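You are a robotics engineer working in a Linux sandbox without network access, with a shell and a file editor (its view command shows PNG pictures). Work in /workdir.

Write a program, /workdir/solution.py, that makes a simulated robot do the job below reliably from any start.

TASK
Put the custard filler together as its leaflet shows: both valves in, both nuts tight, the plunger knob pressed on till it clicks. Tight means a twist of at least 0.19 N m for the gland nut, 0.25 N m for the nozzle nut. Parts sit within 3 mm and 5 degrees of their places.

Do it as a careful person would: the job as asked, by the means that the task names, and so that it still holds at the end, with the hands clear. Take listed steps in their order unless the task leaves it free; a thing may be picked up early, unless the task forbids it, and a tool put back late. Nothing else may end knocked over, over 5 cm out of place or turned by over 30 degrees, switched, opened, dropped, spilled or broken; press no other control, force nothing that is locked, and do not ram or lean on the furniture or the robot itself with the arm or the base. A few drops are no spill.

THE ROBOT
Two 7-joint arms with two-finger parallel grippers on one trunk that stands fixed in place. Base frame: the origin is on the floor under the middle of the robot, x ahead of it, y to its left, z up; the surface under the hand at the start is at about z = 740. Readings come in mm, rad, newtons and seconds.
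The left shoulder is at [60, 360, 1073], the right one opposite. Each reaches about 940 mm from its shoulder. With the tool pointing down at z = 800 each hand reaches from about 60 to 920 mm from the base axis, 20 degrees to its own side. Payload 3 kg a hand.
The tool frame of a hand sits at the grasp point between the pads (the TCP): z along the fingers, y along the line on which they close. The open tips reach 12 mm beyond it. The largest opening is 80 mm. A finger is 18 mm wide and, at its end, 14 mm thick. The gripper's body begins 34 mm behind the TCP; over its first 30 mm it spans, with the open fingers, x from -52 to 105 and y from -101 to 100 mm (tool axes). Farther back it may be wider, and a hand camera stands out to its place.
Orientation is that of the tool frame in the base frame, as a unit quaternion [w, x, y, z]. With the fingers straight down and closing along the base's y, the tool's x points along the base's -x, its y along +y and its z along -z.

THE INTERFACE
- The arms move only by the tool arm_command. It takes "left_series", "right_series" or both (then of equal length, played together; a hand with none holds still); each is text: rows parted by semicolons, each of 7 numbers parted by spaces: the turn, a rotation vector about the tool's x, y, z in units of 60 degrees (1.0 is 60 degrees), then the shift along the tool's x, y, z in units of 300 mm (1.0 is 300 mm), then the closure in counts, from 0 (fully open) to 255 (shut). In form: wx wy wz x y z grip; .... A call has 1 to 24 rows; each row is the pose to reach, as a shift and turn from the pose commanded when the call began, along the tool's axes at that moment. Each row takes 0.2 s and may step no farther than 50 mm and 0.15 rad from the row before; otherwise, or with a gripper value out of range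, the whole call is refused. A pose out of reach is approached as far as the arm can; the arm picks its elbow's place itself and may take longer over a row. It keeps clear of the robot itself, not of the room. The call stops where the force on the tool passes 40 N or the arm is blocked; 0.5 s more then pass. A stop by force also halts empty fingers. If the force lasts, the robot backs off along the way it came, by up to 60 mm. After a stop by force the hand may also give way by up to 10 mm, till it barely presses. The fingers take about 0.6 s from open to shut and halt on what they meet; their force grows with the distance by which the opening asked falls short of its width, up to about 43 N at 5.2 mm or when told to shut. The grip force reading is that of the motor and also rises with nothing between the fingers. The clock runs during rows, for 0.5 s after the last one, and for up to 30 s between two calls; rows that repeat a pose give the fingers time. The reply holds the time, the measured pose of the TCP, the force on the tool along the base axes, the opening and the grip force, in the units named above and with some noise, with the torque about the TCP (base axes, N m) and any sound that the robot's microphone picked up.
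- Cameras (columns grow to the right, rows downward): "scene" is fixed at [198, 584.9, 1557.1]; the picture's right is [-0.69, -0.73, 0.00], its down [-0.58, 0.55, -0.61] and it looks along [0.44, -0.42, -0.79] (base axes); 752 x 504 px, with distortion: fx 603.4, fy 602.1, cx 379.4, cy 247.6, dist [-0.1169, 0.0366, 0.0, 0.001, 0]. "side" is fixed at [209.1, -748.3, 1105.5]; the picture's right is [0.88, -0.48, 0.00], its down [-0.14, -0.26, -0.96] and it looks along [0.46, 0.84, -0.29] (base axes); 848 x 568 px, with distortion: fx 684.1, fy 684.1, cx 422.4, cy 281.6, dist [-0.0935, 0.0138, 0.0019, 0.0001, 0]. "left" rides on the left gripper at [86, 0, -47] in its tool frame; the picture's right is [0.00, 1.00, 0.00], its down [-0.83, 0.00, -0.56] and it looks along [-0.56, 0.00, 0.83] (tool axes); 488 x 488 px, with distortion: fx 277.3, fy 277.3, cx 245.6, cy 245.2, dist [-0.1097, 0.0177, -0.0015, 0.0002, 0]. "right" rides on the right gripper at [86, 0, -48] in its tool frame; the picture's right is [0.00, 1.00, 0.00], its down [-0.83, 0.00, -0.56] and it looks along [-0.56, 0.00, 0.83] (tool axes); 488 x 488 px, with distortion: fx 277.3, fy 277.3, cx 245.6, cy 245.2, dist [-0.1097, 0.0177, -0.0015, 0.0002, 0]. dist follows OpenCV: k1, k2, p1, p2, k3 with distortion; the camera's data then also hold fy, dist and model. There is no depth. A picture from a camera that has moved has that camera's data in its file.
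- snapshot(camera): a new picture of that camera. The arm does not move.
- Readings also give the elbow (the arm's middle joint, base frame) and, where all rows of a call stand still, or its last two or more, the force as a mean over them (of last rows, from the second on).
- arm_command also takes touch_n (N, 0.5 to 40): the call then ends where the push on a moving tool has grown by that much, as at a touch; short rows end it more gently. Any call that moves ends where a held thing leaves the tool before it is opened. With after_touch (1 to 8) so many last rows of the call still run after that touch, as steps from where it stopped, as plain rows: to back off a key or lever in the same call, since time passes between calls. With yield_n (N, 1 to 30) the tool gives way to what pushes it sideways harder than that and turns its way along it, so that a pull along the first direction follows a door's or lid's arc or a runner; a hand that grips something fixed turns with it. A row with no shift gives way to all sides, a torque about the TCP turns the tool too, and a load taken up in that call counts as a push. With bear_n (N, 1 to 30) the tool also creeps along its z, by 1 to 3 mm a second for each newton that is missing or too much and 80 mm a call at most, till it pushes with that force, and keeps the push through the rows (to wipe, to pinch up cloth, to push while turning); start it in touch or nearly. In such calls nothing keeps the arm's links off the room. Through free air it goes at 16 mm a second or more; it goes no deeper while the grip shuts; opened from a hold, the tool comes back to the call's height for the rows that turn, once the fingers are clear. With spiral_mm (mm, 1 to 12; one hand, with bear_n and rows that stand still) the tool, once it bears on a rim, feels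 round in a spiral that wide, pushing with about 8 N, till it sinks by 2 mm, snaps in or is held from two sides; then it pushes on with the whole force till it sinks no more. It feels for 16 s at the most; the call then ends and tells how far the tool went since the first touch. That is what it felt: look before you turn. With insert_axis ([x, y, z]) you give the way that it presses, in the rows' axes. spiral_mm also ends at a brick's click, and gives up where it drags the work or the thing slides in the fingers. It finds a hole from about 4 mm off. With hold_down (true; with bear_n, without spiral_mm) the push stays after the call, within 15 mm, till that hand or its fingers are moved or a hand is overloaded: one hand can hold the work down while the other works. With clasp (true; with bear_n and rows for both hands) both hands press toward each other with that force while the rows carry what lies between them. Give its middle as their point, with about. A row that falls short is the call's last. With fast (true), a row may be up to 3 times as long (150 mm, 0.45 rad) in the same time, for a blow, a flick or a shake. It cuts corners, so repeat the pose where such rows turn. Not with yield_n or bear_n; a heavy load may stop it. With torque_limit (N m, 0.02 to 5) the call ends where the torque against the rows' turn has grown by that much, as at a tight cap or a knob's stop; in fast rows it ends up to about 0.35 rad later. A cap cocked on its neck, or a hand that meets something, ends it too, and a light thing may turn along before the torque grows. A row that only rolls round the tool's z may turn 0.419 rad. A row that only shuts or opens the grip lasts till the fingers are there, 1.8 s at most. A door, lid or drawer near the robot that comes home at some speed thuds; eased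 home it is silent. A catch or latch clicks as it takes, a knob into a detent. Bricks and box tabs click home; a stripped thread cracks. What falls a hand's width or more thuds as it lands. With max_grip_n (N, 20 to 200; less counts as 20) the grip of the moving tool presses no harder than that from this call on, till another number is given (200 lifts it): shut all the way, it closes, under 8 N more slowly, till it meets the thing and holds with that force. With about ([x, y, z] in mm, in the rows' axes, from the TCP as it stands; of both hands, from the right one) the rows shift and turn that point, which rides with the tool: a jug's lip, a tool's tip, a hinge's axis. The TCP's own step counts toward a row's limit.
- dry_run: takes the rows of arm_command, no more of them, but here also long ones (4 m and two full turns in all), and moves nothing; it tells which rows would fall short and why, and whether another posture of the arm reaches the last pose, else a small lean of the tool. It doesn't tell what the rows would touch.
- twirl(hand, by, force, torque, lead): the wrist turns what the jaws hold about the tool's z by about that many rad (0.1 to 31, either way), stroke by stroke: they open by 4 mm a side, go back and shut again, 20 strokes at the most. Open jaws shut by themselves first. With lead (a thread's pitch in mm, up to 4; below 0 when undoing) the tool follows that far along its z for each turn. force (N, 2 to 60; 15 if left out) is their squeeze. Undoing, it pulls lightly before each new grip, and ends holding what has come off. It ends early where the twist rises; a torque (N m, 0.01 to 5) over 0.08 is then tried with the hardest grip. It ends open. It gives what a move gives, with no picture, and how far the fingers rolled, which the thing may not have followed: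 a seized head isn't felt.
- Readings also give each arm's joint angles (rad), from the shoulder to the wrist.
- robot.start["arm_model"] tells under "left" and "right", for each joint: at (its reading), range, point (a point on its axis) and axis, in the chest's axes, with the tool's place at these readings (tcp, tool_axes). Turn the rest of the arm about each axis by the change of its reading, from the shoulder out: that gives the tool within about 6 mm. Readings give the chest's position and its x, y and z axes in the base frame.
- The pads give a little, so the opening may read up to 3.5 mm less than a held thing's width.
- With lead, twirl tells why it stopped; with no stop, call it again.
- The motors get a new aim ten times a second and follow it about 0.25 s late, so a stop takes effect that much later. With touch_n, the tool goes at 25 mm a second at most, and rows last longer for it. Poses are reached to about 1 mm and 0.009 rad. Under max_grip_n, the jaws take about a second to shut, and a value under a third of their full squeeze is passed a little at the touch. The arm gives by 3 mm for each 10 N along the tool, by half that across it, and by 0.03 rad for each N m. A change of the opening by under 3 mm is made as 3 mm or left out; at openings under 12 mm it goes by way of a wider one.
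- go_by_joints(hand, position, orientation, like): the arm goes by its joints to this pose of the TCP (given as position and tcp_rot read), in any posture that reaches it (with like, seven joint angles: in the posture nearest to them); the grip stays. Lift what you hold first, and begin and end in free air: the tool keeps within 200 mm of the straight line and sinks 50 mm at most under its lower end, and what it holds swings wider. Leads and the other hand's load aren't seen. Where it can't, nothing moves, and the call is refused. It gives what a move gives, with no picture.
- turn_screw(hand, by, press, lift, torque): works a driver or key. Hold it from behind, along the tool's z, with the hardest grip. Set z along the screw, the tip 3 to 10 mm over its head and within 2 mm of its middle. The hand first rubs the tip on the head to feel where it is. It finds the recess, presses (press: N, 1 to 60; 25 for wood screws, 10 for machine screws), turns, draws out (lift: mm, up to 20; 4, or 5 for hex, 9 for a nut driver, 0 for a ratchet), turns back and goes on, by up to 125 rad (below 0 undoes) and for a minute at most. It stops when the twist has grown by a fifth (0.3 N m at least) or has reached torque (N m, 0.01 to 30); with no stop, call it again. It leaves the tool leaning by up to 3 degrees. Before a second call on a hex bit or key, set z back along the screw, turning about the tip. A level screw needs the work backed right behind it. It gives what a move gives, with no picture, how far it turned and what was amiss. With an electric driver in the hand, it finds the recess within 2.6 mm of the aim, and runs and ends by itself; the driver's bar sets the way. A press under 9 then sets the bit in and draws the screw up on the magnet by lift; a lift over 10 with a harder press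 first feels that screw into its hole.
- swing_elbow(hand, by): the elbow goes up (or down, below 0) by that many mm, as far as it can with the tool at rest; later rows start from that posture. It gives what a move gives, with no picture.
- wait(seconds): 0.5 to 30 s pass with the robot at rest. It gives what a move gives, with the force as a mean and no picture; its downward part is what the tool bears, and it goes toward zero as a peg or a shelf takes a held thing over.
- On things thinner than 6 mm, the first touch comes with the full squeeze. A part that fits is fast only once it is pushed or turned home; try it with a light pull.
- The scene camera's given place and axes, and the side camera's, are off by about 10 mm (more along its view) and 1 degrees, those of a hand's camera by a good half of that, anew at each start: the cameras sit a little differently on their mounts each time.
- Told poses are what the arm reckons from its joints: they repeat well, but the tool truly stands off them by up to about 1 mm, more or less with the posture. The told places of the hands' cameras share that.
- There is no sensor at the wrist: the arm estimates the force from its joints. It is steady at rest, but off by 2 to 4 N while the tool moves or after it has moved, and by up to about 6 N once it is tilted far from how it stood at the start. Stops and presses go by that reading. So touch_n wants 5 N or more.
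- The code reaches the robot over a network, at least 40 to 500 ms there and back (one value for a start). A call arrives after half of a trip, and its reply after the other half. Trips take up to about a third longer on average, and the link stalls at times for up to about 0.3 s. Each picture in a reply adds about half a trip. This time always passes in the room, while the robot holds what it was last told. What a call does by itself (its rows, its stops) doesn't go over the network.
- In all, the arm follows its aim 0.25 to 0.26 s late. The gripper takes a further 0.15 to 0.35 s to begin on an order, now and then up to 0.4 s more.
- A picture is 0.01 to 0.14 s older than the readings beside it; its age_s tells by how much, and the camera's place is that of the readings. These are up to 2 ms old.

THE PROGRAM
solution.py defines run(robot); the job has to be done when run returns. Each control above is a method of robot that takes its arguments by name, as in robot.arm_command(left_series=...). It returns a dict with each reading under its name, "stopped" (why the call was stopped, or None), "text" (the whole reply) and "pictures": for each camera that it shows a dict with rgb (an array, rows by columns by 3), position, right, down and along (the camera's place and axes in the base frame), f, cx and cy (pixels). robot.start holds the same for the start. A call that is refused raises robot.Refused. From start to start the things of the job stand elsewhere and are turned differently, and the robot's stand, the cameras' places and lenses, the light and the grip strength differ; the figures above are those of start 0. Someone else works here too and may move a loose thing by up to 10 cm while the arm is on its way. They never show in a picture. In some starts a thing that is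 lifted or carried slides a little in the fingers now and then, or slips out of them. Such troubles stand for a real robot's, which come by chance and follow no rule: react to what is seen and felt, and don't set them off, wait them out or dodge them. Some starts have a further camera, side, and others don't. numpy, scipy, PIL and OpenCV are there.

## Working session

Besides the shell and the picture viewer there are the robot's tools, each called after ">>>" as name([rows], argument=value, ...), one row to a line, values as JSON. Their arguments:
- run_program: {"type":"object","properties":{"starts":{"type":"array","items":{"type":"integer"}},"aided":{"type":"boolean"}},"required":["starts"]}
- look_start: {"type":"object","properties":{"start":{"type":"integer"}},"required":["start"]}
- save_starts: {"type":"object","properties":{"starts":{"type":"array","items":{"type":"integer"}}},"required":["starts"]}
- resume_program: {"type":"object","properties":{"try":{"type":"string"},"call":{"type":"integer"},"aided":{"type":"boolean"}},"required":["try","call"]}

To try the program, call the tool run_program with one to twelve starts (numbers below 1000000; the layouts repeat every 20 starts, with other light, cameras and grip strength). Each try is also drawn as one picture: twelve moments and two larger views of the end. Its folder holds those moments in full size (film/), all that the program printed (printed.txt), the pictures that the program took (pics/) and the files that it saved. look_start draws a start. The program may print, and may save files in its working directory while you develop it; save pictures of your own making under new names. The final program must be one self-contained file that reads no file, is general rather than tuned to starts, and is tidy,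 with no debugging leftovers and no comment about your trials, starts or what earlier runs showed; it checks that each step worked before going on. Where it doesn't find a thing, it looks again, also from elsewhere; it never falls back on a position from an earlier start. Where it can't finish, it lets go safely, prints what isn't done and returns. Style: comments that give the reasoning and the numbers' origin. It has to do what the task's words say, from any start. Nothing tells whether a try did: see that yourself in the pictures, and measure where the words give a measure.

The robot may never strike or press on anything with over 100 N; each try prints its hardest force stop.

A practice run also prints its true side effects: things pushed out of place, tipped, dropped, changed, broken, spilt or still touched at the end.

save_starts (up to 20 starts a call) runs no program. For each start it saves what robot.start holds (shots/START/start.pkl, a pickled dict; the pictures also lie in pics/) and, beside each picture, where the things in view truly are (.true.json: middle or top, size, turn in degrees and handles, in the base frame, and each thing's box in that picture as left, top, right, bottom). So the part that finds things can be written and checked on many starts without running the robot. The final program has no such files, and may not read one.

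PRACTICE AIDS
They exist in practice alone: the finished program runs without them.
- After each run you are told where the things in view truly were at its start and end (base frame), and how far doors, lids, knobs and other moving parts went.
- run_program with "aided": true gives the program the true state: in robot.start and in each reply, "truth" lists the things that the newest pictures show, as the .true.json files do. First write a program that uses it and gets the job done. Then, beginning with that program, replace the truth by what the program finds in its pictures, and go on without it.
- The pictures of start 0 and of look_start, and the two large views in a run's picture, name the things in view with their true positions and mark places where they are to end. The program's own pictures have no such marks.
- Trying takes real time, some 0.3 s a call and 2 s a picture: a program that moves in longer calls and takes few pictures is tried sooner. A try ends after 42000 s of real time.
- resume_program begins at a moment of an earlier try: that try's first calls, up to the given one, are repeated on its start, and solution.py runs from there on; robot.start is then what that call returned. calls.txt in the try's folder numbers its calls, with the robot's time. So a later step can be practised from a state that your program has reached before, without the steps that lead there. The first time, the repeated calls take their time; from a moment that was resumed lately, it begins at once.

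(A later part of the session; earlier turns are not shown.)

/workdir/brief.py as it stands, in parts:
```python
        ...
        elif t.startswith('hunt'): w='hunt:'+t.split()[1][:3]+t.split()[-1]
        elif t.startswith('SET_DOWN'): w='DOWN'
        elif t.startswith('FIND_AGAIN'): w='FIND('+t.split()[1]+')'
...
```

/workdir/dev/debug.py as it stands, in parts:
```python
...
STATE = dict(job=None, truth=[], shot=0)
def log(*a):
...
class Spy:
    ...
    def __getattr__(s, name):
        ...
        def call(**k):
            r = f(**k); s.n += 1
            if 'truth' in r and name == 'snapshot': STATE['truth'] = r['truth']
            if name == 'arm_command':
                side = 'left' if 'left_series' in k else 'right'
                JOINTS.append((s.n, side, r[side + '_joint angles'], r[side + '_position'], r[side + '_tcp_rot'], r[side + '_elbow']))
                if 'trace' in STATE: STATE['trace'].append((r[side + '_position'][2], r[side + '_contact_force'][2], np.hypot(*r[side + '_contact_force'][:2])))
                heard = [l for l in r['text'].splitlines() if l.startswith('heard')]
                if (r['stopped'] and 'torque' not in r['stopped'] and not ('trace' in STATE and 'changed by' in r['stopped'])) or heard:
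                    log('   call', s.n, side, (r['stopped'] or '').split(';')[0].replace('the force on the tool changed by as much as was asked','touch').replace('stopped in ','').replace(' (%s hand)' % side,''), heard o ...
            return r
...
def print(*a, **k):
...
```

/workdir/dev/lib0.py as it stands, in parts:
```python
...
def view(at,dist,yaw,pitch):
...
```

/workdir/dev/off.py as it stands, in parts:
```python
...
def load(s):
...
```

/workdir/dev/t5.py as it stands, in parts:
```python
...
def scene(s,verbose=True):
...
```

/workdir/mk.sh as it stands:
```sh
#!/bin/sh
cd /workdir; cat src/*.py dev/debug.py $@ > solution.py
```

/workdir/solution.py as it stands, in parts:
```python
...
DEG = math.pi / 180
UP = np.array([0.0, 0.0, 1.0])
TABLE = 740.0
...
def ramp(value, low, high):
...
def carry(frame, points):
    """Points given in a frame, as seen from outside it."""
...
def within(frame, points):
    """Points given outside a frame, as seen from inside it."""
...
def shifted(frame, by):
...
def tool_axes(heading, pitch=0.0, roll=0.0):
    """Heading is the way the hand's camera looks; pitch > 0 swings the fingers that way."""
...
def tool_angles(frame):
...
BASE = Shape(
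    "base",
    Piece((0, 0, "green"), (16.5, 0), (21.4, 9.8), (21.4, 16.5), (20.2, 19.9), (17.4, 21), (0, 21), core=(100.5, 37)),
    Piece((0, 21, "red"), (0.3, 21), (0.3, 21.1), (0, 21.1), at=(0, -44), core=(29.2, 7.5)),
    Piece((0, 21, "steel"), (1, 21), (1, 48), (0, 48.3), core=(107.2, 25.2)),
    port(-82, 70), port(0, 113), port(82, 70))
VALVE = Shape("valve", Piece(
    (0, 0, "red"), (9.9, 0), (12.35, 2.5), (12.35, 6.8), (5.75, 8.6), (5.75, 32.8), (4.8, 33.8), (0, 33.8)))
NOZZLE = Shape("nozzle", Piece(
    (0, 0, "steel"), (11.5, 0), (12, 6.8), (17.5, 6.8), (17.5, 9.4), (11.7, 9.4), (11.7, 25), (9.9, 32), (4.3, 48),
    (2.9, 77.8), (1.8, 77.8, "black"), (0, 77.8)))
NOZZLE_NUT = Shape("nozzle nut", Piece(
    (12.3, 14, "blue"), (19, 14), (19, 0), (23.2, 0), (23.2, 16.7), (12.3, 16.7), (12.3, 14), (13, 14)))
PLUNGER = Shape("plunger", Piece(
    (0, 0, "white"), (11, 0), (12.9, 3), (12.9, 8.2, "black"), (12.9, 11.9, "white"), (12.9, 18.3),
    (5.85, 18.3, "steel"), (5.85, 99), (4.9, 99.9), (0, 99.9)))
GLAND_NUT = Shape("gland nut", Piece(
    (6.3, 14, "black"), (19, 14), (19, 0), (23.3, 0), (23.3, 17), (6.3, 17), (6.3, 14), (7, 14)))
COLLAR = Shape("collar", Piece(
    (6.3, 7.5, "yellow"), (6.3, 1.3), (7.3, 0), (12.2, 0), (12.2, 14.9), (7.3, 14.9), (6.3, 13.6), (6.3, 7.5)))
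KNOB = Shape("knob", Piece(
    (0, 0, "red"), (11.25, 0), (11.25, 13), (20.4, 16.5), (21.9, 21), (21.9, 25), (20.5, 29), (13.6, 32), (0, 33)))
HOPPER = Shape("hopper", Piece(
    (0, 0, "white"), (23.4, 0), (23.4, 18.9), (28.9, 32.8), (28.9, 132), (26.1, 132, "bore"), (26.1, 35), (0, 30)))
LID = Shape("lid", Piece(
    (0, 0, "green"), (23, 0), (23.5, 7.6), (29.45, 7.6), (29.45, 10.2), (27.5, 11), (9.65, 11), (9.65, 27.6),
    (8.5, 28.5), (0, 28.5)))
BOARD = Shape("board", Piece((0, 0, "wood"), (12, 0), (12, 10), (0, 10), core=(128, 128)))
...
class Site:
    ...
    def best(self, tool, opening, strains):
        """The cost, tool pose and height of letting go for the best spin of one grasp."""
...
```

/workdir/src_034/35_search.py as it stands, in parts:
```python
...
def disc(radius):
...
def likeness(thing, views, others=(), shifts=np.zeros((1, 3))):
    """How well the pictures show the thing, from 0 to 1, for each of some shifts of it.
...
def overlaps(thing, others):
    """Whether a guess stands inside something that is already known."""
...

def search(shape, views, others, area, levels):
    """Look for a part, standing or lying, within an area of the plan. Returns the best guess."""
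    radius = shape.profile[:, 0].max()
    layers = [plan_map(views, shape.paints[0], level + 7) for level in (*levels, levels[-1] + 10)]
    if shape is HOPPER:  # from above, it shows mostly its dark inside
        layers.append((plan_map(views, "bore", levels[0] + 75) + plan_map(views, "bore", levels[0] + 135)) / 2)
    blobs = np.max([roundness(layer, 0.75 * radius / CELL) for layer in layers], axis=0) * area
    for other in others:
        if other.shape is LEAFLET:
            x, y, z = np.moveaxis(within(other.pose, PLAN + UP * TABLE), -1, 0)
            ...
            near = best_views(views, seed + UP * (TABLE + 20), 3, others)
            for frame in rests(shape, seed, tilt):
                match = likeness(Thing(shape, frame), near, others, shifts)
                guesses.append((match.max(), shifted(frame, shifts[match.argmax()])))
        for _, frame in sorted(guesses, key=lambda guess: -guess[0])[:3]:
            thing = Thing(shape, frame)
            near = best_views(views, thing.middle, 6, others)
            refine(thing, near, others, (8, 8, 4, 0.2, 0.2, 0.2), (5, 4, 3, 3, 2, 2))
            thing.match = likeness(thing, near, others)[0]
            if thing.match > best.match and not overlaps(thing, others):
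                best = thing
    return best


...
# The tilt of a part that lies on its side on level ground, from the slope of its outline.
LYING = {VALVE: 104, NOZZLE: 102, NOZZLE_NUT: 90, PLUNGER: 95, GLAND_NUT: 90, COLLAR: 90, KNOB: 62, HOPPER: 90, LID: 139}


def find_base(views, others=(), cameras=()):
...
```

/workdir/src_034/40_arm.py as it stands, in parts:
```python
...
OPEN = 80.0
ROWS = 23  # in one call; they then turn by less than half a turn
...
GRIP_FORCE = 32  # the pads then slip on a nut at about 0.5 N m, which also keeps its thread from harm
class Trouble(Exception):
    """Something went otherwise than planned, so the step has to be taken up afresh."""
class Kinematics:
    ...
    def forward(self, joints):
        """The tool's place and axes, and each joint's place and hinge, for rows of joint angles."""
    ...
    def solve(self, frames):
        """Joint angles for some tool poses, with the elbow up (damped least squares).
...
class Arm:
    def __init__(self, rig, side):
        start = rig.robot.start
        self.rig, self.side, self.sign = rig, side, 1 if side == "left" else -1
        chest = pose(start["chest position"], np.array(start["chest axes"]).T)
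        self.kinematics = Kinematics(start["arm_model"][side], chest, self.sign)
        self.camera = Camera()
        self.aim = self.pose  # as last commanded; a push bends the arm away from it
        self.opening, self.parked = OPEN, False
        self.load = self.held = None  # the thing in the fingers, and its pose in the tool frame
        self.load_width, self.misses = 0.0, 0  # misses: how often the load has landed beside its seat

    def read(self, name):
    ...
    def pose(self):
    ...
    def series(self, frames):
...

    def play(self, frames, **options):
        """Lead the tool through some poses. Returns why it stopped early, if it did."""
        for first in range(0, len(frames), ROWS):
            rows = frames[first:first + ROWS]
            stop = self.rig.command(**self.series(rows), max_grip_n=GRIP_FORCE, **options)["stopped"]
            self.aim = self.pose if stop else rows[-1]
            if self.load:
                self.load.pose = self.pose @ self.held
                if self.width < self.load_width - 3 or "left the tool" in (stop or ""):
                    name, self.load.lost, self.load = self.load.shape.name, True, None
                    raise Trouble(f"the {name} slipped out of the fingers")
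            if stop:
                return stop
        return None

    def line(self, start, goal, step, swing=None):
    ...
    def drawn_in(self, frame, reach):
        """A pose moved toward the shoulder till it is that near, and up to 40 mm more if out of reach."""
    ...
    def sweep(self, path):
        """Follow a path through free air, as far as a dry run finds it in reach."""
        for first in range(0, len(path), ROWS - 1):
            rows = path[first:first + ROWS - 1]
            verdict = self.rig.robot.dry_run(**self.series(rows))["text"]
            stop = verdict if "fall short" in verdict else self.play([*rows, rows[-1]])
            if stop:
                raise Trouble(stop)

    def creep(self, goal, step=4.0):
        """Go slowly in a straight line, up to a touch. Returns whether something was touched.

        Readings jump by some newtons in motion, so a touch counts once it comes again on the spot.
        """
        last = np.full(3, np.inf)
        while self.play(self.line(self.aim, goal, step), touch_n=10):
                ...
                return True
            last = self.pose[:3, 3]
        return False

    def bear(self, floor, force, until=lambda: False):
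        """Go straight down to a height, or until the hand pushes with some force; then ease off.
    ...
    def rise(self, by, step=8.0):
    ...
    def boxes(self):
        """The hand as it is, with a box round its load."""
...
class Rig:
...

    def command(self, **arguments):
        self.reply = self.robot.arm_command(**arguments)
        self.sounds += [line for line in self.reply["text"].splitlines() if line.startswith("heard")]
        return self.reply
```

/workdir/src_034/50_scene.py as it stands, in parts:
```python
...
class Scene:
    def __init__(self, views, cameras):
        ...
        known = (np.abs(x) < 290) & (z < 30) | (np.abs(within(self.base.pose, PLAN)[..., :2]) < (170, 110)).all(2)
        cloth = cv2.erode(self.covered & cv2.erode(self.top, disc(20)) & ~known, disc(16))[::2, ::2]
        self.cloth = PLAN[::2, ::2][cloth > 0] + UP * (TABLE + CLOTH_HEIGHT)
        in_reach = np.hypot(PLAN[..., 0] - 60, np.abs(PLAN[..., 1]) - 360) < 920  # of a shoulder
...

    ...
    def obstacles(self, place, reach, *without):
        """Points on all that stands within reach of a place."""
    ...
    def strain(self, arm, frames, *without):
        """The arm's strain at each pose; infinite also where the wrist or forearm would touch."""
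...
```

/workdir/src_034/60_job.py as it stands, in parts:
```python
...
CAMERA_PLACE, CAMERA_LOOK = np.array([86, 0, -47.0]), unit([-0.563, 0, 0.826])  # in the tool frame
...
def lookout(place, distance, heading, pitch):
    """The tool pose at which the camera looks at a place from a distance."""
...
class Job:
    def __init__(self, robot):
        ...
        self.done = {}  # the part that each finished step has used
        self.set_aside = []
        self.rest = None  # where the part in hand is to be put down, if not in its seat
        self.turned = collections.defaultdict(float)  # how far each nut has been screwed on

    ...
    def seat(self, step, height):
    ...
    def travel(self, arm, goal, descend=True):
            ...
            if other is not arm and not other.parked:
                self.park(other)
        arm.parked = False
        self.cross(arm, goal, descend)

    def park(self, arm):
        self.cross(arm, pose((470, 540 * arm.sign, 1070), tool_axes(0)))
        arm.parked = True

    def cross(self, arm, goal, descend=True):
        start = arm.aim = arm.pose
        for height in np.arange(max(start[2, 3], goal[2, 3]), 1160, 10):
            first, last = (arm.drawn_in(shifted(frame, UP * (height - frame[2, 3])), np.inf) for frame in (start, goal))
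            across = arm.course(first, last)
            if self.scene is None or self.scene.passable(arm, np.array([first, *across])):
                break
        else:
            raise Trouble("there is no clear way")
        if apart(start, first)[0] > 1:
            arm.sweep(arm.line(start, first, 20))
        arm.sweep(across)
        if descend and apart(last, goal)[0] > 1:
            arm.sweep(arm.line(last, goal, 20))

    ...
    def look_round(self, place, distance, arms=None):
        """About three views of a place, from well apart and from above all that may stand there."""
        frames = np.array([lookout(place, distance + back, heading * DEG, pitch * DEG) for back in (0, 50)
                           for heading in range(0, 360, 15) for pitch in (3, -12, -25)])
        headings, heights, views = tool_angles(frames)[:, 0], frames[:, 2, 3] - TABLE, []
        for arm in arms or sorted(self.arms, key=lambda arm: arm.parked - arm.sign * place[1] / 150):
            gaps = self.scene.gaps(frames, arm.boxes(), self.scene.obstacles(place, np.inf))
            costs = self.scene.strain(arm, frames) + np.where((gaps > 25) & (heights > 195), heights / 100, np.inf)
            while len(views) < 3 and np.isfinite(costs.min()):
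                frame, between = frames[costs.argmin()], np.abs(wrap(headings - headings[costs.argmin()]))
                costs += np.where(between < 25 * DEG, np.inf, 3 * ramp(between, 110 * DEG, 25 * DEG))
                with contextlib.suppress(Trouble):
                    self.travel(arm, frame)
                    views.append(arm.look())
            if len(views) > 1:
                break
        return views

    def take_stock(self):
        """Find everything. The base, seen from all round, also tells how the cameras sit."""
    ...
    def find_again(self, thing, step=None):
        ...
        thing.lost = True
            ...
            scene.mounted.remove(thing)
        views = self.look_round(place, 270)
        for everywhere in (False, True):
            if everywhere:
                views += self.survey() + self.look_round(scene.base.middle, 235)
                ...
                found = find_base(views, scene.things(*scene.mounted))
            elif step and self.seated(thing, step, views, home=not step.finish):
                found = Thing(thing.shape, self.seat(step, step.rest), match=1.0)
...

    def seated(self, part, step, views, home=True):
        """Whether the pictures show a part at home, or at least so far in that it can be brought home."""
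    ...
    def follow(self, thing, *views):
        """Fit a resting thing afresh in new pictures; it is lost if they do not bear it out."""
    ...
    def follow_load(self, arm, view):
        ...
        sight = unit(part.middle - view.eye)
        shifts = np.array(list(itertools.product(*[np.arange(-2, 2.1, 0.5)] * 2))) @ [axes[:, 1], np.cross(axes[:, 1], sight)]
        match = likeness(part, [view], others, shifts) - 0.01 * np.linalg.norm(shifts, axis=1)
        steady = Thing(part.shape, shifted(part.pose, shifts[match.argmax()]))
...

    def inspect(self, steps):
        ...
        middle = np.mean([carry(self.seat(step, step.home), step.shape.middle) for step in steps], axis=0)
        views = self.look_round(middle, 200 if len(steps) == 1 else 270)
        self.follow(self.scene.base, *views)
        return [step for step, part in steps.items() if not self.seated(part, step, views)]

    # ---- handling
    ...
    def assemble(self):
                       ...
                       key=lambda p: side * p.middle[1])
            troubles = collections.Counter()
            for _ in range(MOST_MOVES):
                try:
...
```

```bash
cd /workdir && cat dev/r402.py && python - <<'EOF'
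import re
def sub(path, old, new, count=1):
    s=open(path).read(); assert s.count(old)>=1, (path, old); open(path,'w').write(s.replace(old,new,count))
A='src/40_arm.py'
sub(A,'''        self.opening, self.parked = OPEN, False
''','''        self.opening, self.parked = OPEN, False
        self.jammed = False  # rows fell short of a pose that the arm should reach
''')
sub(A,'''    def play(self, frames, **options):
        """Lead the tool through some poses. Returns why it stopped early, if it did."""
        for first in range(0, len(frames), ROWS):
            rows = frames[first:first + ROWS]
            stop = self.rig.command(**self.series(rows), max_grip_n=GRIP_FORCE, **options)["stopped"]
            self.aim = self.pose if stop else rows[-1]
            if self.load:
                self.load.pose = self.pose @ self.held
                if self.width < self.load_width - 3 or "left the tool" in (stop or ""):
                    name, self.load.lost, self.load = self.load.shape.name, True, None
                    raise Trouble(f"the {name} slipped out of the fingers")
            if stop:
                return stop
        return None
''','''    def order(self, control, goal, **arguments):
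        """Make a move that should end at a goal. Returns why it stopped early, if it did."""
        stop = self.rig.command(control, **arguments)["stopped"]
        self.aim = self.pose if stop else goal
        if self.load:
            self.load.pose = self.pose @ self.held
            if self.width < self.load_width - 3 or "left the tool" in (stop or ""):
                name, self.load.lost, self.load = self.load.shape.name, True, None
                raise Trouble(f"the {name} slipped out of the fingers")
        return stop

    def play(self, frames, **options):
        """Lead the tool through some poses. Returns why it stopped early, if it did."""
        for first in range(0, len(frames), ROWS):
            rows = frames[first:first + ROWS]
            stop = self.order("arm_command", rows[-1], **self.series(rows), max_grip_n=GRIP_FORCE, **options)
            if stop:
                return stop
        return None

    def postures(self):
        """The joint angles that the plans assume at this pose, and those that the arm has picked."""
        return np.array([self.kinematics.solve(self.pose[None])[0][0], self.read("joint angles")])

    @property
    def twist(self):
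        """How far the upper arm has rolled. That adds up, since it often passes through upright."""
        return np.ptp(self.postures()[:, 2])

    def untwist(self, goal):
        quaternion = np.roll(Rotation.from_matrix(goal[:3, :3]).as_quat(), 1)
        self.jammed = False
        with contextlib.suppress(self.rig.robot.Refused):  # then nothing has moved
            self.order("go_by_joints", goal, hand=self.side, position=goal[:3, 3].tolist(),
                       orientation=quaternion.tolist(), like=self.kinematics.solve(goal[None])[0][0].tolist())

    def lift_elbow(self):
        """A sunken elbow would bring the forearm nearer to the things than planned."""
        planned, picked = self.kinematics.forward(self.postures())[2][:, 3, 2]
        if planned - picked > 30:
            with contextlib.suppress(self.rig.robot.Refused):
                self.order("swing_elbow", self.aim, hand=self.side, by=round(planned - picked))
''')
sub(A,'''            verdict = self.rig.robot.dry_run(**self.series(rows))["text"]
            stop = verdict if "fall short" in verdict else self.play([*rows, rows[-1]])
            if stop:
                raise Trouble(stop)
''','''            if "fall short" in self.rig.robot.dry_run(**self.series(rows))["text"]:
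                self.jammed = True
                raise Trouble(f"the {self.side} arm does not reach")
            stop = self.play([*rows, rows[-1]])
            if stop:
                raise Trouble(stop)
''')
sub(A,'''            last = self.pose[:3, 3]
        return False
''','''            last = self.pose[:3, 3]
        self.lift_elbow()
        return False
''')
sub(A,'''    def command(self, **arguments):
        self.reply = self.robot.arm_command(**arguments)
''','''    def command(self, control, **arguments):
        self.reply = getattr(self.robot, control)(**arguments)
''')
J='src/60_job.py'
sub(J,'''                self.park(other)
        arm.parked = False
        self.cross(arm, goal, descend)

    def park(self, arm):
        self.cross(arm, pose((470, 540 * arm.sign, 1070), tool_axes(0)))
        arm.parked = True
''','''                self.park(other)
        if arm.jammed or arm.twist > 1.1 and not arm.load:
            self.park(arm)
        arm.parked = False
        self.cross(arm, goal, descend)
        arm.lift_elbow()

    def park(self, arm):
        """Take a hand away to its side, where the arm also has room to regain its plain posture."""
        goal = pose((470, 540 * arm.sign, 1070), tool_axes(0))
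        if arm.jammed:  # it has to go all the way by its joints, and may sink by 50 mm meanwhile
            goal = shifted(goal, UP * 50)
            arm.rise(goal[2, 3] - arm.pose[2, 3], 20)
            if arm.pose[2, 3] > goal[2, 3] - 60:
                arm.untwist(goal)
            arm.jammed = False
        self.cross(arm, goal)
        if arm.twist > 0.4:
            arm.untwist(goal)
        arm.parked = True
''')
sub(J,'''            first, last = (arm.drawn_in(shifted(frame, UP * (height - frame[2, 3])), np.inf) for frame in (start, goal))
''','''            first, last = (arm.drawn_in(shifted(end, UP * (height - end[2, 3])), np.inf) for end in (start, goal))
''')
sub(J,'''        """About three views of a place, from well apart and from above all that may stand there."""
        frames = np.array([lookout(place, distance + back, heading * DEG, pitch * DEG) for back in (0, 50)
                           for heading in range(0, 360, 15) for pitch in (3, -12, -25)])
        headings, heights, views = tool_angles(frames)[:, 0], frames[:, 2, 3] - TABLE, []
        for arm in arms or sorted(self.arms, key=lambda arm: arm.parked - arm.sign * place[1] / 150):
            gaps = self.scene.gaps(frames, arm.boxes(), self.scene.obstacles(place, np.inf))
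            costs = self.scene.strain(arm, frames) + np.where((gaps > 25) & (heights > 195), heights / 100, np.inf)
''','''        """About three views of a place, from well apart and from above all that may stand there.

        Slanted views show heights best, and a second look tells most when it is taken from elsewhere.
        """
        frames = np.array([lookout(place, distance + back, heading * DEG, pitch * DEG) for back in (0, 50)
                           for heading in range(0, 360, 15) for pitch in (18, 3, -12, -25)])
        (headings, pitches, _), heights, views = tool_angles(frames).T, frames[:, 2, 3] - TABLE, []
        stale = sum(ramp(np.linalg.norm(carry(frames, CAMERA_PLACE) - eye, axis=1), 90, 0) for eye in self.vantages)
        drawbacks = np.where(heights > 195, heights / 100 + 2.3 * np.abs(pitches - 3 * DEG) + stale, np.inf)
        for arm in arms or sorted(self.arms, key=lambda arm: arm.parked - arm.sign * place[1] / 150):
            gaps = self.scene.gaps(frames, arm.boxes(), self.scene.obstacles(place, np.inf))
            costs = self.scene.strain(arm, frames) + np.where(gaps > 25, drawbacks, np.inf)
''')
sub(J,'''            if len(views) > 1:
                break
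        return views
''','''            if len(views) > 1:
                break
        self.vantages += [view.eye for view in views]
        return views
''')
sub(J,"carry(frames, CAMERA_PLACE) - eye, axis=1), 90, 0) for eye in self.vantages)","eyes - eye, axis=1), 90, 0) for eye in self.vantages)")
sub(J,"        stale = sum(","        eyes = frames[:, :3, 3] + frames[:, :3, :3] @ CAMERA_PLACE\n        stale = sum(")
sub(J,'''        self.set_aside = []
''','''        self.set_aside = []
        self.vantages = []  # where the cameras have looked round from in this step
''')
sub(J,'''            troubles = collections.Counter()
''','''            troubles, self.vantages = collections.Counter(), []
''')
sub(J,'''        views = self.look_round(middle, 200 if len(steps) == 1 else 270)
        self.follow(self.scene.base, *views)
        return [step for step, part in steps.items() if not self.seated(part, step, views)]
''','''        amiss, nearest = list(steps), 200 if len(steps) == 1 else 270
        for distance in (nearest, nearest + 30):
            views = self.look_round(middle, distance)
            self.follow(self.scene.base, *views)
            amiss = [step for step in amiss if not self.seated(steps[step], step, views)]
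            if not amiss:
                break
        return amiss
''')
sub(J,'''        views = self.look_round(place, 270)
        for everywhere in (False, True):
''','''        by_seat = step and np.linalg.norm((place - self.seat(step, 0)[:3, 3])[:2]) < 100
        views = self.look_round(place, 270)
        for everywhere in (False, True):
''')
sub(J,"            elif step and self.seated(","            elif step and (by_seat or everywhere) and self.seated(")
sub(J,'''        shifts = np.array(list(itertools.product(*[np.arange(-2, 2.1, 0.5)] * 2))) @ [axes[:, 1], np.cross(axes[:, 1], sight)]
''','''        across = [axes[:, 1], np.cross(axes[:, 1], sight)]
        shifts = np.array(list(itertools.product(np.arange(-2, 2.1, 0.5), repeat=2))) @ across
''')
S='src/50_scene.py'
sub(S,'''        cloth = cv2.erode(self.covered & cv2.erode(self.top, disc(20)) & ~known, disc(16))[::2, ::2]
''','''        # Narrow patches are only places that the hopper has hidden; the others' fringes are blurred.
        cloth = cv2.dilate(cv2.erode(self.covered & cv2.erode(self.top, disc(20)) & ~known, disc(48)), disc(32))
''')
sub(S,"PLAN[::2, ::2][cloth > 0]","PLAN[::2, ::2][cloth[::2, ::2] > 0]")
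R='src/35_search.py'
sub(R,'''def search(shape, views, others, area, levels):
''','''def misfit(thing, others):
    """By how much a guess sinks into the table, a board or the base, or floats above all of them."""
    points = carry(thing.pose, thing.shape.cloud)
    floors = np.full((2, len(points)), TABLE)  # with the outlines 4 mm narrower, and 4 mm wider
    for other in others:
        for piece in other.shape.pieces if other.shape in (BASE, BOARD) else ():
            radius, height = piece.profile.max(0)
            outside = (np.abs(within(other.pose, points) - piece.at) - piece.core)[:, :2].max(1) - radius
            floors = np.maximum(floors, (outside < [[-4], [4]]) * (TABLE + height))
    return max((floors[0] - points[:, 2]).max(), (points[:, 2] - floors[1]).min())


def search(shape, views, others, area, levels):
''')
sub(R,'''            thing.match = likeness(thing, near, others)[0]
            if thing.match > best.match and not overlaps(thing, others):
''','''            thing.match = likeness(thing, near, others)[0] - 0.12 * ramp(misfit(thing, others), 4, 10)
            if thing.match > best.match and not overlaps(thing, others):
''')
sub(R,'''LYING = {VALVE: 104, NOZZLE: 102, NOZZLE_NUT: 90, PLUNGER: 95, GLAND_NUT: 90, COLLAR: 90, KNOB: 62, HOPPER: 90, LID: 139}
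''','''LYING = {VALVE: 104, NOZZLE: 102, NOZZLE_NUT: 90, PLUNGER: 95, GLAND_NUT: 90, COLLAR: 90, KNOB: 62, HOPPER: 90,
         LID: 139}
''')
D='dev/debug.py'
sub(D,'''            if name == 'arm_command':
''','''            if name == 'dry_run' and 'fall short' in r['text']: log('   DRY', r['text'][:200].replace('\\n', ' '))
            if name in ('go_by_joints', 'swing_elbow'): log('   POSTURE', name, k['hand'], k.get('by', ''), r['stopped'] or '', 'from', np.array(STATE['job'].rig.reply[k['hand'] + '_joint angles']), 'to', np.array(r[k['hand'] + '_joint angles']), 'moved', np.array(r[k['hand'] + '_position']) - STATE['job'].rig.reply[k['hand'] + '_position'])
            if name == 'arm_command':
''')
sub('brief.py',"        elif t.startswith('SET_DOWN')","        elif t.startswith('POSTURE'): w='J' if 'go_by' in t else 'e'\n        elif t.startswith('DRY'): w='DRY'\n        elif t.startswith('SET_DOWN')")
EOF
cat > fin.py <<'EOF'
# builds the final file: the sources without development lines
import glob
text = ''.join(open(p).read() for p in sorted(glob.glob('/workdir/src/*.py')))
lines = ['' if l.strip() == '# dev' else l for l in text.split('\n') if not l.endswith('  # dev') or l.strip() == '# dev']
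open('/workdir/solution.py', 'w').write('\n'.join(lines))
print(len(lines), 'lines; too long:', [k + 1 for k, l in enumerate(lines) if len(l) > 120])
EOF
python fin.py; cat dev/off.py | head -30
```

```text
def run(robot):
    job = restore(robot, '033_start402', 774); out = []
    def show(tag, arm):
        j, s = arm.kinematics.solve(arm.pose[None])
        _print(tag, 't %.1f' % job.rig.reply['clock'], arm.pose[:3, 3], tool_angles(arm.pose) / DEG, 'joints', arm.read('joint angles'), 'mine', j[0], 'elbow', arm.read('elbow'), arm.kinematics.forward(j)[2][0, 3])
    def joints(arm, frame):
        j = arm.kinematics.solve(frame[None])[0][0]
        try:
            job.rig.reply = job.rig.robot.go_by_joints(hand=arm.side, position=frame[:3, 3].tolist(), orientation=np.roll(Rotation.from_matrix(frame[:3, :3]).as_quat(), 1).tolist(), like=j.tolist())
            _print(job.rig.reply['text'][:300].split('clock')[0]); arm.aim = arm.pose
        except robot.Refused as e: _print('refused', e)
    def swing(arm, by):
        try:
            job.rig.reply = job.rig.robot.swing_elbow(hand=arm.side, by=by); _print(job.rig.reply['text'][:300].split('clock')[0]); arm.aim = arm.pose
        except robot.Refused as e: _print('refused', e)
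    left, right = job.arms
    show('R', right); joints(right, right.pose); show('R in place', right)
    show('L', left)
    f = pose((620, 360, 1130), tool_axes(0)); job.cross(left, f); show('L neutral', left); joints(left, f); show('L unwound', left)
    f = pose((426, 10, 1060), tool_axes(-107 * DEG, 58 * DEG)); job.cross(left, f); show('L lean', left); swing(left, 100); show('L +100', left); swing(left, 300); show('L +300', left)
    f = pose((650, 60, 1060), tool_axes(-159 * DEG, 0)); job.cross(left, f); show('L far', left); swing(left, 20); show('L +20', left); swing(left, 200); show('L +200', left); swing(left, 50); show('L +50', left)
    job.park(left); show('L park', left)
    job.cross(right, pose((620, -160, 1000), tool_axes(0))); show('R', right)
    def shot(a, b):
        p = job.rig.robot.snapshot(camera=a.side)['pictures'][a.side]
        out.append(dict(pic=dict(p), a=a.side, tools=[x.pose for x in job.arms], joints=[x.read('joint angles') for x in job.arms], width=a.width, mount=a.camera.mount))
    p = job.rig.robot.snapshot(camera='scene')['pictures']['scene']; out.append(dict(pic=dict(p), joints=[x.read('joint angles') for x in job.arms]))
    job.park(right); job.cross(left, pose((620, 160, 1000), tool_axes(0)))
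    p = job.rig.robot.snapshot(camera='scene')['pictures']['scene']; out.append(dict(pic=dict(p), joints=[x.read('joint angles') for x in job.arms]))
    pickle.dump(out, open('wrist.pkl', 'wb'))
1837 lines; too long: []
import glob,pickle,time,sys
for f in sorted(glob.glob('/workdir/src/[0-6]*.py')): exec(compile(open(f).read(),f,'exec'))
np.set_printoptions(suppress=True,precision=2,linewidth=200)
cv2.setNumThreads(1)
NAMES={'poppet valve':VALVE,'pump plunger':PLUNGER,'dose collar':COLLAR,'filling nozzle':NOZZLE,'custard hopper':HOPPER,'hopper lid':LID,'gland nut':GLAND_NUT,'plunger knob':KNOB,'nozzle nut':NOZZLE_NUT,'filler pump base':BASE}
def load(s):
    d=pickle.load(open(f'/workdir/data/s{s}.pkl','rb')); cams={'left':Camera(),'right':Camera()}; views=[]
    for l in d['log']:
        p=dict(l['pic']); p['rgb']=cv2.imdecode(p['rgb'],1); v=View(cams[l['side']],p,l['pose'],l['width']); v.tag=l['tag']; v.side=l['side']; views.append(v)
    T=[]
    for t in d['truth']:
        if 'size' in t and not any(u['name']==t['name'] and np.linalg.norm(np.subtract(u['centre'],t['centre']))<5 for u in T): T.append(t)
    return cams,views,T
def crop(v,things,others=(),size=380,pad=8,flip=True,dots=True):
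    E=[v.edges(t,[o for o in others if o is not t]) for t in things]
    uv=np.vstack([e[1] for e in E]) if E else np.zeros((0,2))
    if not len(uv): return np.zeros((size,size,3),np.uint8)
    o=(uv.min(0)+uv.max(0))/2; half=max(np.ptp(uv,axis=0).max()/2+pad,20); k=size/2/half
    A=np.array([[-k,0,size/2+k*o[0]],[0,-k,size/2+k*o[1]]]); im=cv2.warpAffine(v.rgb[:,:,::-1].copy(),A,(size,size),flags=cv2.INTER_CUBIC)
    if dots:
      for p,w in zip(np.c_[uv,np.ones(len(uv))]@A.T,np.concatenate([e[3] for e in E])): cv2.circle(im,(int(p[0]*16),int(p[1]*16)),12,(255,255,0) if w>.6 else (255,0,255),-1,cv2.LINE_AA,4)
    return im
def sheet(ims,k=4,name='a'):
    ims=list(ims)
    while len(ims)%k: ims.append(ims[0]*0)
    cv2.imwrite(f'/workdir/pics/{name}.png',np.vstack([np.hstack(ims[i:i+k]) for i in range(0,len(ims),k)]))
```

```bash
cd /workdir && export OPENBLAS_NUM_THREADS=1 && nproc && (ls runs | grep -E '^(02[567]|031|033)_' | xargs -P 6 -n 2 python dev/t20.py) 2>&1 | sort | tail -40
```

```text
2
Still running in the background as job /tmp/bash_jobs.1000/4f1f65390cf1 (pid 13745).
```

```bash
cd /workdir && ./mk.sh && python -c "import ast;ast.parse(open('solution.py').read())"
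```

```text
(no output)
```

```bash
cat /tmp/bash_jobs.1000/4f1f65390cf1/stdout
```

```text
2
025_start17 nozzle 0.60/0.8/0d t 59
025_start19 plunger 0.62/0.8/0d nozzle 0.60/1.3/0d t 59
025_start200 plunger 0.51/2.5/0d nozzle 0.57/1.5/0d t 99
025_start201 knob 0.82/2.4/0d nozzle nut 0.86/2.6/0d collar 0.80/2.6/0d nozzle 0.53/2.0/0d t 75
025_start202 plunger 0.62/0.9/0d t 55
025_start214 valve 0.57/2.9/5d nozzle 0.53/0.6/0d t 76
026_start303  t 53
026_start305 lid 0.79/0.8/3d gland nut 0.59/1.7/6d nozzle 0.58/1.0/0d t 59
026_start306 lid 0.82/3.3/0d plunger 0.67/2.6/0d nozzle 0.56/0.7/0d t 73
026_start307 plunger 0.60/1.1/0d nozzle 0.59/0.8/0d t 56
026_start308 plunger 0.60/0.8/0d nozzle 0.57/1.0/0d t 71
026_start309 knob 0.84/1.6/5d collar 0.78/2.4/0d hopper 0.71/2.7/0d nozzle 0.55/2.3/0d t 76
027_start310 nozzle 0.58/0.6/0d t 75
027_start311 nozzle 0.56/0.8/0d t 73
027_start312 plunger 0.55/1.8/2d nozzle 0.56/0.9/0d t 91
027_start313 nozzle 0.54/1.4/0d t 69
027_start315 lid 0.73/2.3/0d knob 0.84/0.9/6d hopper 0.74/2.7/0d gland nut 0.71/2.1/2d nozzle 0.56/2.2/0d t 70
027_start316 nozzle 0.55/0.7/0d t 66
031_start400 plunger 0.60/0.7/0d nozzle 0.58/1.1/0d t 56
031_start401 nozzle 0.56/0.7/0d t 69
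031_start402 nozzle 0.59/1.4/0d t 53
031_start404 collar 0.79/1.3/5d plunger 0.60/0.3/0d nozzle 0.54/0.7/0d t 71
031_start414 collar 0.86/2.4/0d valve 0.43/2.9/0d nozzle 0.56/1.9/0d t 70
031_start418 collar 0.83/1.2/8d valve 0.63/4.7/8d!!! nozzle 0.52/0.3/0d t 64
033_start402 nozzle 0.58/1.1/0d t 62
033_start414 nozzle nut 0.86/2.2/0d collar 0.85/2.5/0d valve 0.46/1.5/0d nozzle 0.56/2.0/0d t 60
```

>>> run_program(starts=[514,501,502,517,519,509], aided=true)

```text
start 514: the program ran to its end; ended at 674 s after 373 calls; force stops 0; side effects: none; picture: runs/035_start514/film.png
truly, at the start (base frame, mm): filler pump base middle [749.0, 80.0, 796.0], turned 96.0 degrees; poppet valve middle [913.0, 539.0, 750.0], turned 68.0 degrees; poppet valve middle [717.0, -204.0, 767.0], turned 78.0 degrees; pump plunger middle [587.0, 206.0, 790.0], turned -129.0 degrees; dose collar middle [647.0, -27.0, 747.0], turned -143.0 degrees; filling nozzle middle [825.0, -160.0, 789.0], turned -90.0 degrees; custard hopper middle [737.0, 458.0, 816.0], turned -32.0 degrees; hopper lid middle [781.0, 589.0, 763.0], turned -23.0 degrees; gland nut middle [830.0, 410.0, 758.0], turned -131.0 degrees; plunger knob middle [830.0, -260.0, 766.0], turned -90.0 degrees; nozzle nut middle [745.0, -315.0, 758.0], turned -90.0 degrees; nozzle board middle [755.0, -230.0, 747.0], turned -90.0 degrees; hopper board middle [735.0, 438.0, 755.0], turned -86.0 degrees
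truly, at the end (base frame, mm): filler pump base middle [749.0, 80.0, 796.0], turned 96.0 degrees; poppet valve middle [913.0, 539.0, 750.0], turned 68.0 degrees; poppet valve middle [758.0, -2.0, 805.0], turned 94.0 degrees; pump plunger middle [587.0, 206.0, 790.0], turned -129.0 degrees; dose collar middle [647.0, -27.0, 747.0], turned -143.0 degrees; filling nozzle middle [825.0, -160.0, 789.0], turned -90.0 degrees; custard hopper middle [737.0, 458.0, 816.0], turned -32.0 degrees; hopper lid middle [781.0, 589.0, 763.0], turned -23.0 degrees; gland nut middle [830.0, 410.0, 758.0], turned -131.0 degrees; plunger knob middle [830.0, -260.0, 766.0], turned -90.0 degrees; nozzle nut middle [745.0, -315.0, 758.0], turned -90.0 degrees; hopper board middle [735.0, 438.0, 755.0], turned -86.0 degrees
Giving up: no grasp takes the valve to its place.
Not done: valve, nozzle, nozzle nut, plunger, gland nut, collar, knob, hopper, lid.

start 501: the program ran to its end; ended at 2923 s after 1744 calls; force stops 1, the hardest at 40 N; side effects: none; picture: runs/035_start501/film.png
truly, at the start (base frame, mm): filler pump base middle [762.0, 29.0, 796.0], turned -16.0 degrees; poppet valve middle [737.0, 432.0, 767.0], turned -152.0 degrees; poppet valve middle [760.0, -311.0, 767.0], turned 80.0 degrees; pump plunger middle [871.0, 232.0, 750.0], turned 84.0 degrees; dose collar middle [617.0, -251.0, 757.0], turned -121.0 degrees; filling nozzle middle [706.0, -266.0, 789.0], turned -167.0 degrees; custard hopper middle [739.0, 342.0, 816.0], turned -91.0 degrees; hopper lid middle [558.0, 388.0, 764.0], turned -8.0 degrees; gland nut middle [500.0, 309.0, 748.0], turned -54.0 degrees; plunger knob middle [748.0, -395.0, 766.0], turned -178.0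 degrees; nozzle nut middle [657.0, -411.0, 758.0], turned -38.0 degrees; hopper board middle [673.0, 314.0, 755.0], turned -91.0 degrees; nozzle board middle [693.0, -334.0, 747.0], turned -93.0 degrees
truly, at the end (base frame, mm): filler pump base middle [764.0, 28.0, 796.0], turned -17.0 degrees; poppet valve middle [686.0, 52.0, 806.0], turned -48.0 degrees; poppet valve middle [842.0, 4.0, 805.0], turned -9.0 degrees; pump plunger middle [764.0, 29.0, 838.0], turned -65.0 degrees; dose collar middle [764.0, 29.0, 866.0], turned -99.0 degrees; filling nozzle middle [842.0, 4.0, 843.0], turned 168.0 degrees; custard hopper middle [685.0, 53.0, 856.0], turned -119.0 degrees; hopper lid middle [685.0, 52.0, 929.0], turned -36.0 degrees; gland nut middle [764.0, 28.0, 850.0], turned -71.0 degrees; plunger knob middle [764.0, 29.0, 890.0], turned -142.0 degrees; nozzle nut middle [842.0, 4.0, 809.0], turned -174.0 degrees; nozzle board middle [693.0, -334.0, 747.0], turned -93.0 degrees; hopper board middle [673.0, 314.0, 755.0], turned -91.0 degrees
The custard filler is put together.

start 502: the program ran to its end; ended at 1845 s after 895 calls; force stops 1, the hardest at 40 N; side effects: none; picture: runs/035_start502/film.png
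truly, at the start (base frame, mm): filler pump base middle [500.0, -28.0, 796.0], turned 160.0 degrees; poppet valve middle [587.0, 89.0, 750.0], turned 166.0 degrees; poppet valve middle [495.0, -260.0, 767.0], turned -90.0 degrees; pump plunger middle [446.0, 222.0, 800.0], turned 157.0 degrees; dose collar middle [397.0, -382.0, 753.0], turned 89.0 degrees; filling nozzle middle [554.0, -265.0, 789.0], turned -52.0 degrees; custard hopper middle [613.0, 361.0, 816.0], turned 128.0 degrees; hopper lid middle [459.0, 443.0, 764.0], turned -174.0 degrees; gland nut middle [666.0, 179.0, 748.0], turned 118.0 degrees; plunger knob middle [630.0, -360.0, 766.0], turned -90.0 degrees; nozzle nut middle [499.0, -393.0, 758.0], turned 23.0 degrees; nozzle board middle [555.0, -330.0, 747.0], turned -90.0 degrees; hopper board middle [532.0, 308.0, 755.0], turned -108.0 degrees; filler leaflet middle [870.0, 173.0, 873.0], turned -84.0 degrees; checked napkin middle [675.0, -644.0, 758.0], its own corners [[712.0, -611.0, 741.0], [771.0, -702.0, 741.0], [687.0, -741.0, 741.0], [545.0, -535.0, 741.0]], 28% lying open
truly, at the end (base frame, mm): filler pump base middle [499.0, -28.0, 796.0], turned 160.0 degrees; poppet valve middle [422.0, 0.0, 805.0], turned 141.0 degrees; poppet valve middle [576.0, -56.0, 805.0], turned -69.0 degrees; pump plunger middle [499.0, -28.0, 838.0], turned 147.0 degrees; dose collar middle [500.0, -28.0, 866.0], turned 154.0 degrees; filling nozzle middle [422.0, 0.0, 843.0], turned -10.0 degrees; custard hopper middle [576.0, -56.0, 856.0], turned 89.0 degrees; hopper lid middle [577.0, -56.0, 929.0], turned 142.0 degrees; gland nut middle [499.0, -28.0, 850.0], turned 89.0 degrees; plunger knob middle [499.0, -28.0, 890.0], turned -54.0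 degrees; nozzle nut middle [422.0, 0.0, 809.0], turned 69.0 degrees; checked napkin middle [675.0, -644.0, 758.0], its own corners [[712.0, -611.0, 741.0], [771.0, -702.0, 741.0], [687.0, -741.0, 741.0], [545.0, -535.0, 741.0]], 28% lying open; nozzle board middle [555.0, -330.0, 747.0], turned -90.0 degrees; hopper board middle [532.0, 308.0, 755.0], turned -108.0 degrees
The custard filler is put together.

start 517: the program ran to its end; ended at 1458 s after 847 calls; force stops 0; side effects: none; picture: runs/035_start517/film.png
truly, at the start (base frame, mm): filler pump base middle [658.0, -22.0, 796.0], turned -91.0 degrees; poppet valve middle [550.0, -29.0, 757.0], turned 64.0 degrees; poppet valve middle [624.0, -267.0, 767.0], turned 37.0 degrees; pump plunger middle [557.0, 187.0, 800.0], turned -131.0 degrees; dose collar middle [752.0, -207.0, 757.0], turned -26.0 degrees; filling nozzle middle [590.0, -329.0, 789.0], turned 63.0 degrees; custard hopper middle [661.0, 324.0, 816.0], turned -88.0 degrees; hopper lid middle [474.0, 211.0, 764.0], turned 156.0 degrees; gland nut middle [491.0, 340.0, 758.0], turned -167.0 degrees; plunger knob middle [707.0, -329.0, 766.0], turned 60.0 degrees; nozzle nut middle [645.0, -415.0, 758.0], turned -90.0 degrees; nozzle board middle [655.0, -330.0, 747.0], turned -90.0 degrees; hopper board middle [597.0, 291.0, 755.0], turned -88.0 degrees; filler leaflet middle [960.0, 170.0, 873.0], turned -104.0 degrees
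truly, at the end (base frame, mm): filler pump base middle [658.0, -23.0, 796.0], turned -91.0 degrees; poppet valve middle [660.0, 60.0, 805.0], turned 74.0 degrees; poppet valve middle [657.0, -104.0, 805.0], turned 41.0 degrees; pump plunger middle [658.0, -23.0, 838.0], turned -151.0 degrees; dose collar middle [658.0, -22.0, 866.0], turned -8.0 degrees; filling nozzle middle [657.0, -105.0, 843.0], turned 91.0 degrees; custard hopper middle [660.0, 60.0, 856.0], turned -138.0 degrees; hopper lid middle [660.0, 60.0, 929.0], turned 132.0 degrees; gland nut middle [658.0, -23.0, 850.0], turned 175.0 degrees; plunger knob middle [658.0, -23.0, 890.0], turned 70.0 degrees; nozzle nut middle [657.0, -105.0, 809.0], turned -136.0 degrees; nozzle board middle [655.0, -330.0, 747.0], turned -90.0 degrees; hopper board middle [597.0, 291.0, 755.0], turned -88.0 degrees; checked napkin middle [775.0, -644.0, 758.0], its own corners [[812.0, -611.0, 741.0], [871.0, -702.0, 741.0], [787.0, -741.0, 741.0], [645.0, -535.0, 741.0]], 28% lying open
The custard filler is put together.

start 519: the program ran to its end; ended at 1658 s after 835 calls; force stops 0; side effects: none; picture: runs/035_start519/film.png
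truly, at the start (base frame, mm): filler pump base middle [575.0, -20.0, 796.0], turned -90.0 degrees; poppet valve middle [603.0, 163.0, 767.0], turned -24.0 degrees; poppet valve middle [573.0, -303.0, 767.0], turned 142.0 degrees; pump plunger middle [671.0, 220.0, 800.0], turned -79.0 degrees; dose collar middle [436.0, -406.0, 757.0], turned 67.0 degrees; filling nozzle middle [518.0, -265.0, 789.0], turned -125.0 degrees; custard hopper middle [593.0, 289.0, 816.0], turned 61.0 degrees; hopper lid middle [458.0, 56.0, 754.0], turned 53.0 degrees; gland nut middle [485.0, 186.0, 758.0], turned -121.0 degrees; plunger knob middle [603.0, -410.0, 766.0], turned 91.0 degrees; nozzle nut middle [526.0, -415.0, 758.0], turned -171.0 degrees; hopper board middle [564.0, 302.0, 755.0], turned -107.0 degrees; nozzle board middle [551.0, -332.0, 747.0], turned -92.0 degrees; filler leaflet middle [883.0, 207.0, 873.0], turned -86.0 degrees; checked napkin middle [675.0, -644.0, 758.0], its own corners [[712.0, -611.0, 741.0], [771.0, -702.0, 741.0], [687.0, -741.0, 741.0], [545.0, -535.0, 741.0]], 28% lying open
truly, at the end (base frame, mm): filler pump base middle [575.0, -20.0, 796.0], turned -90.0 degrees; poppet valve middle [575.0, 62.0, 805.0], turned -63.0 degrees; poppet valve middle [575.0, -102.0, 805.0], turned 166.0 degrees; pump plunger middle [575.0, -20.0, 838.0], turned -108.0 degrees; dose collar middle [575.0, -20.0, 866.0], turned 104.0 degrees; filling nozzle middle [575.0, -102.0, 843.0], turned -111.0 degrees; custard hopper middle [575.0, 62.0, 856.0], turned 14.0 degrees; hopper lid middle [574.0, 62.0, 929.0], turned 56.0 degrees; gland nut middle [575.0, -20.0, 850.0], turned -131.0 degrees; plunger knob middle [575.0, -20.0, 890.0], turned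 130.0 degrees; nozzle nut middle [575.0, -102.0, 809.0], turned -109.0 degrees; checked napkin middle [675.0, -644.0, 758.0], its own corners [[712.0, -611.0, 741.0], [771.0, -702.0, 741.0], [687.0, -741.0, 741.0], [545.0, -535.0, 741.0]], 28% lying open; nozzle board middle [551.0, -332.0, 747.0], turned -92.0 degrees; hopper board middle [564.0, 302.0, 755.0], turned -107.0 degrees
The custard filler is put together.

start 509: the program ran to its end; ended at 2778 s after 1619 calls; force stops 1, the hardest at 40 N; side effects: none; picture: runs/035_start509/film.png
truly, at the start (base frame, mm): filler pump base middle [763.0, 87.0, 796.0], turned -16.0 degrees; poppet valve middle [820.0, 242.0, 757.0], turned -41.0 degrees; poppet valve middle [659.0, -192.0, 767.0], turned 90.0 degrees; pump plunger middle [755.0, 179.0, 761.0], turned 5.0 degrees; dose collar middle [606.0, -214.0, 757.0], turned 9.0 degrees; filling nozzle middle [768.0, -173.0, 789.0], turned -95.0 degrees; custard hopper middle [736.0, 455.0, 816.0], turned -69.0 degrees; hopper lid middle [590.0, 473.0, 764.0], turned -132.0 degrees; gland nut middle [558.0, 98.0, 748.0], turned -155.0 degrees; plunger knob middle [742.0, -239.0, 766.0], turned -20.0 degrees; nozzle nut middle [662.0, -292.0, 758.0], turned -171.0 degrees; nozzle board middle [692.0, -237.0, 747.0], turned -95.0 degrees; hopper board middle [691.0, 379.0, 755.0], turned -78.0 degrees
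truly, at the end (base frame, mm): filler pump base middle [767.0, 89.0, 796.0], turned -15.0 degrees; poppet valve middle [687.0, 110.0, 805.0], turned -55.0 degrees; poppet valve middle [846.0, 68.0, 805.0], turned 77.0 degrees; pump plunger middle [766.0, 89.0, 838.0], turned -49.0 degrees; dose collar middle [767.0, 89.0, 866.0], turned 29.0 degrees; filling nozzle middle [846.0, 68.0, 843.0], turned -44.0 degrees; custard hopper middle [687.0, 110.0, 856.0], turned -97.0 degrees; hopper lid middle [687.0, 110.0, 929.0], turned -171.0 degrees; gland nut middle [767.0, 89.0, 850.0], turned -158.0 degrees; plunger knob middle [766.0, 89.0, 890.0], turned 5.0 degrees; nozzle nut middle [846.0, 68.0, 809.0], turned 71.0 degrees; hopper board middle [691.0, 379.0, 755.0], turned -78.0 degrees
The custard filler is put together.
```

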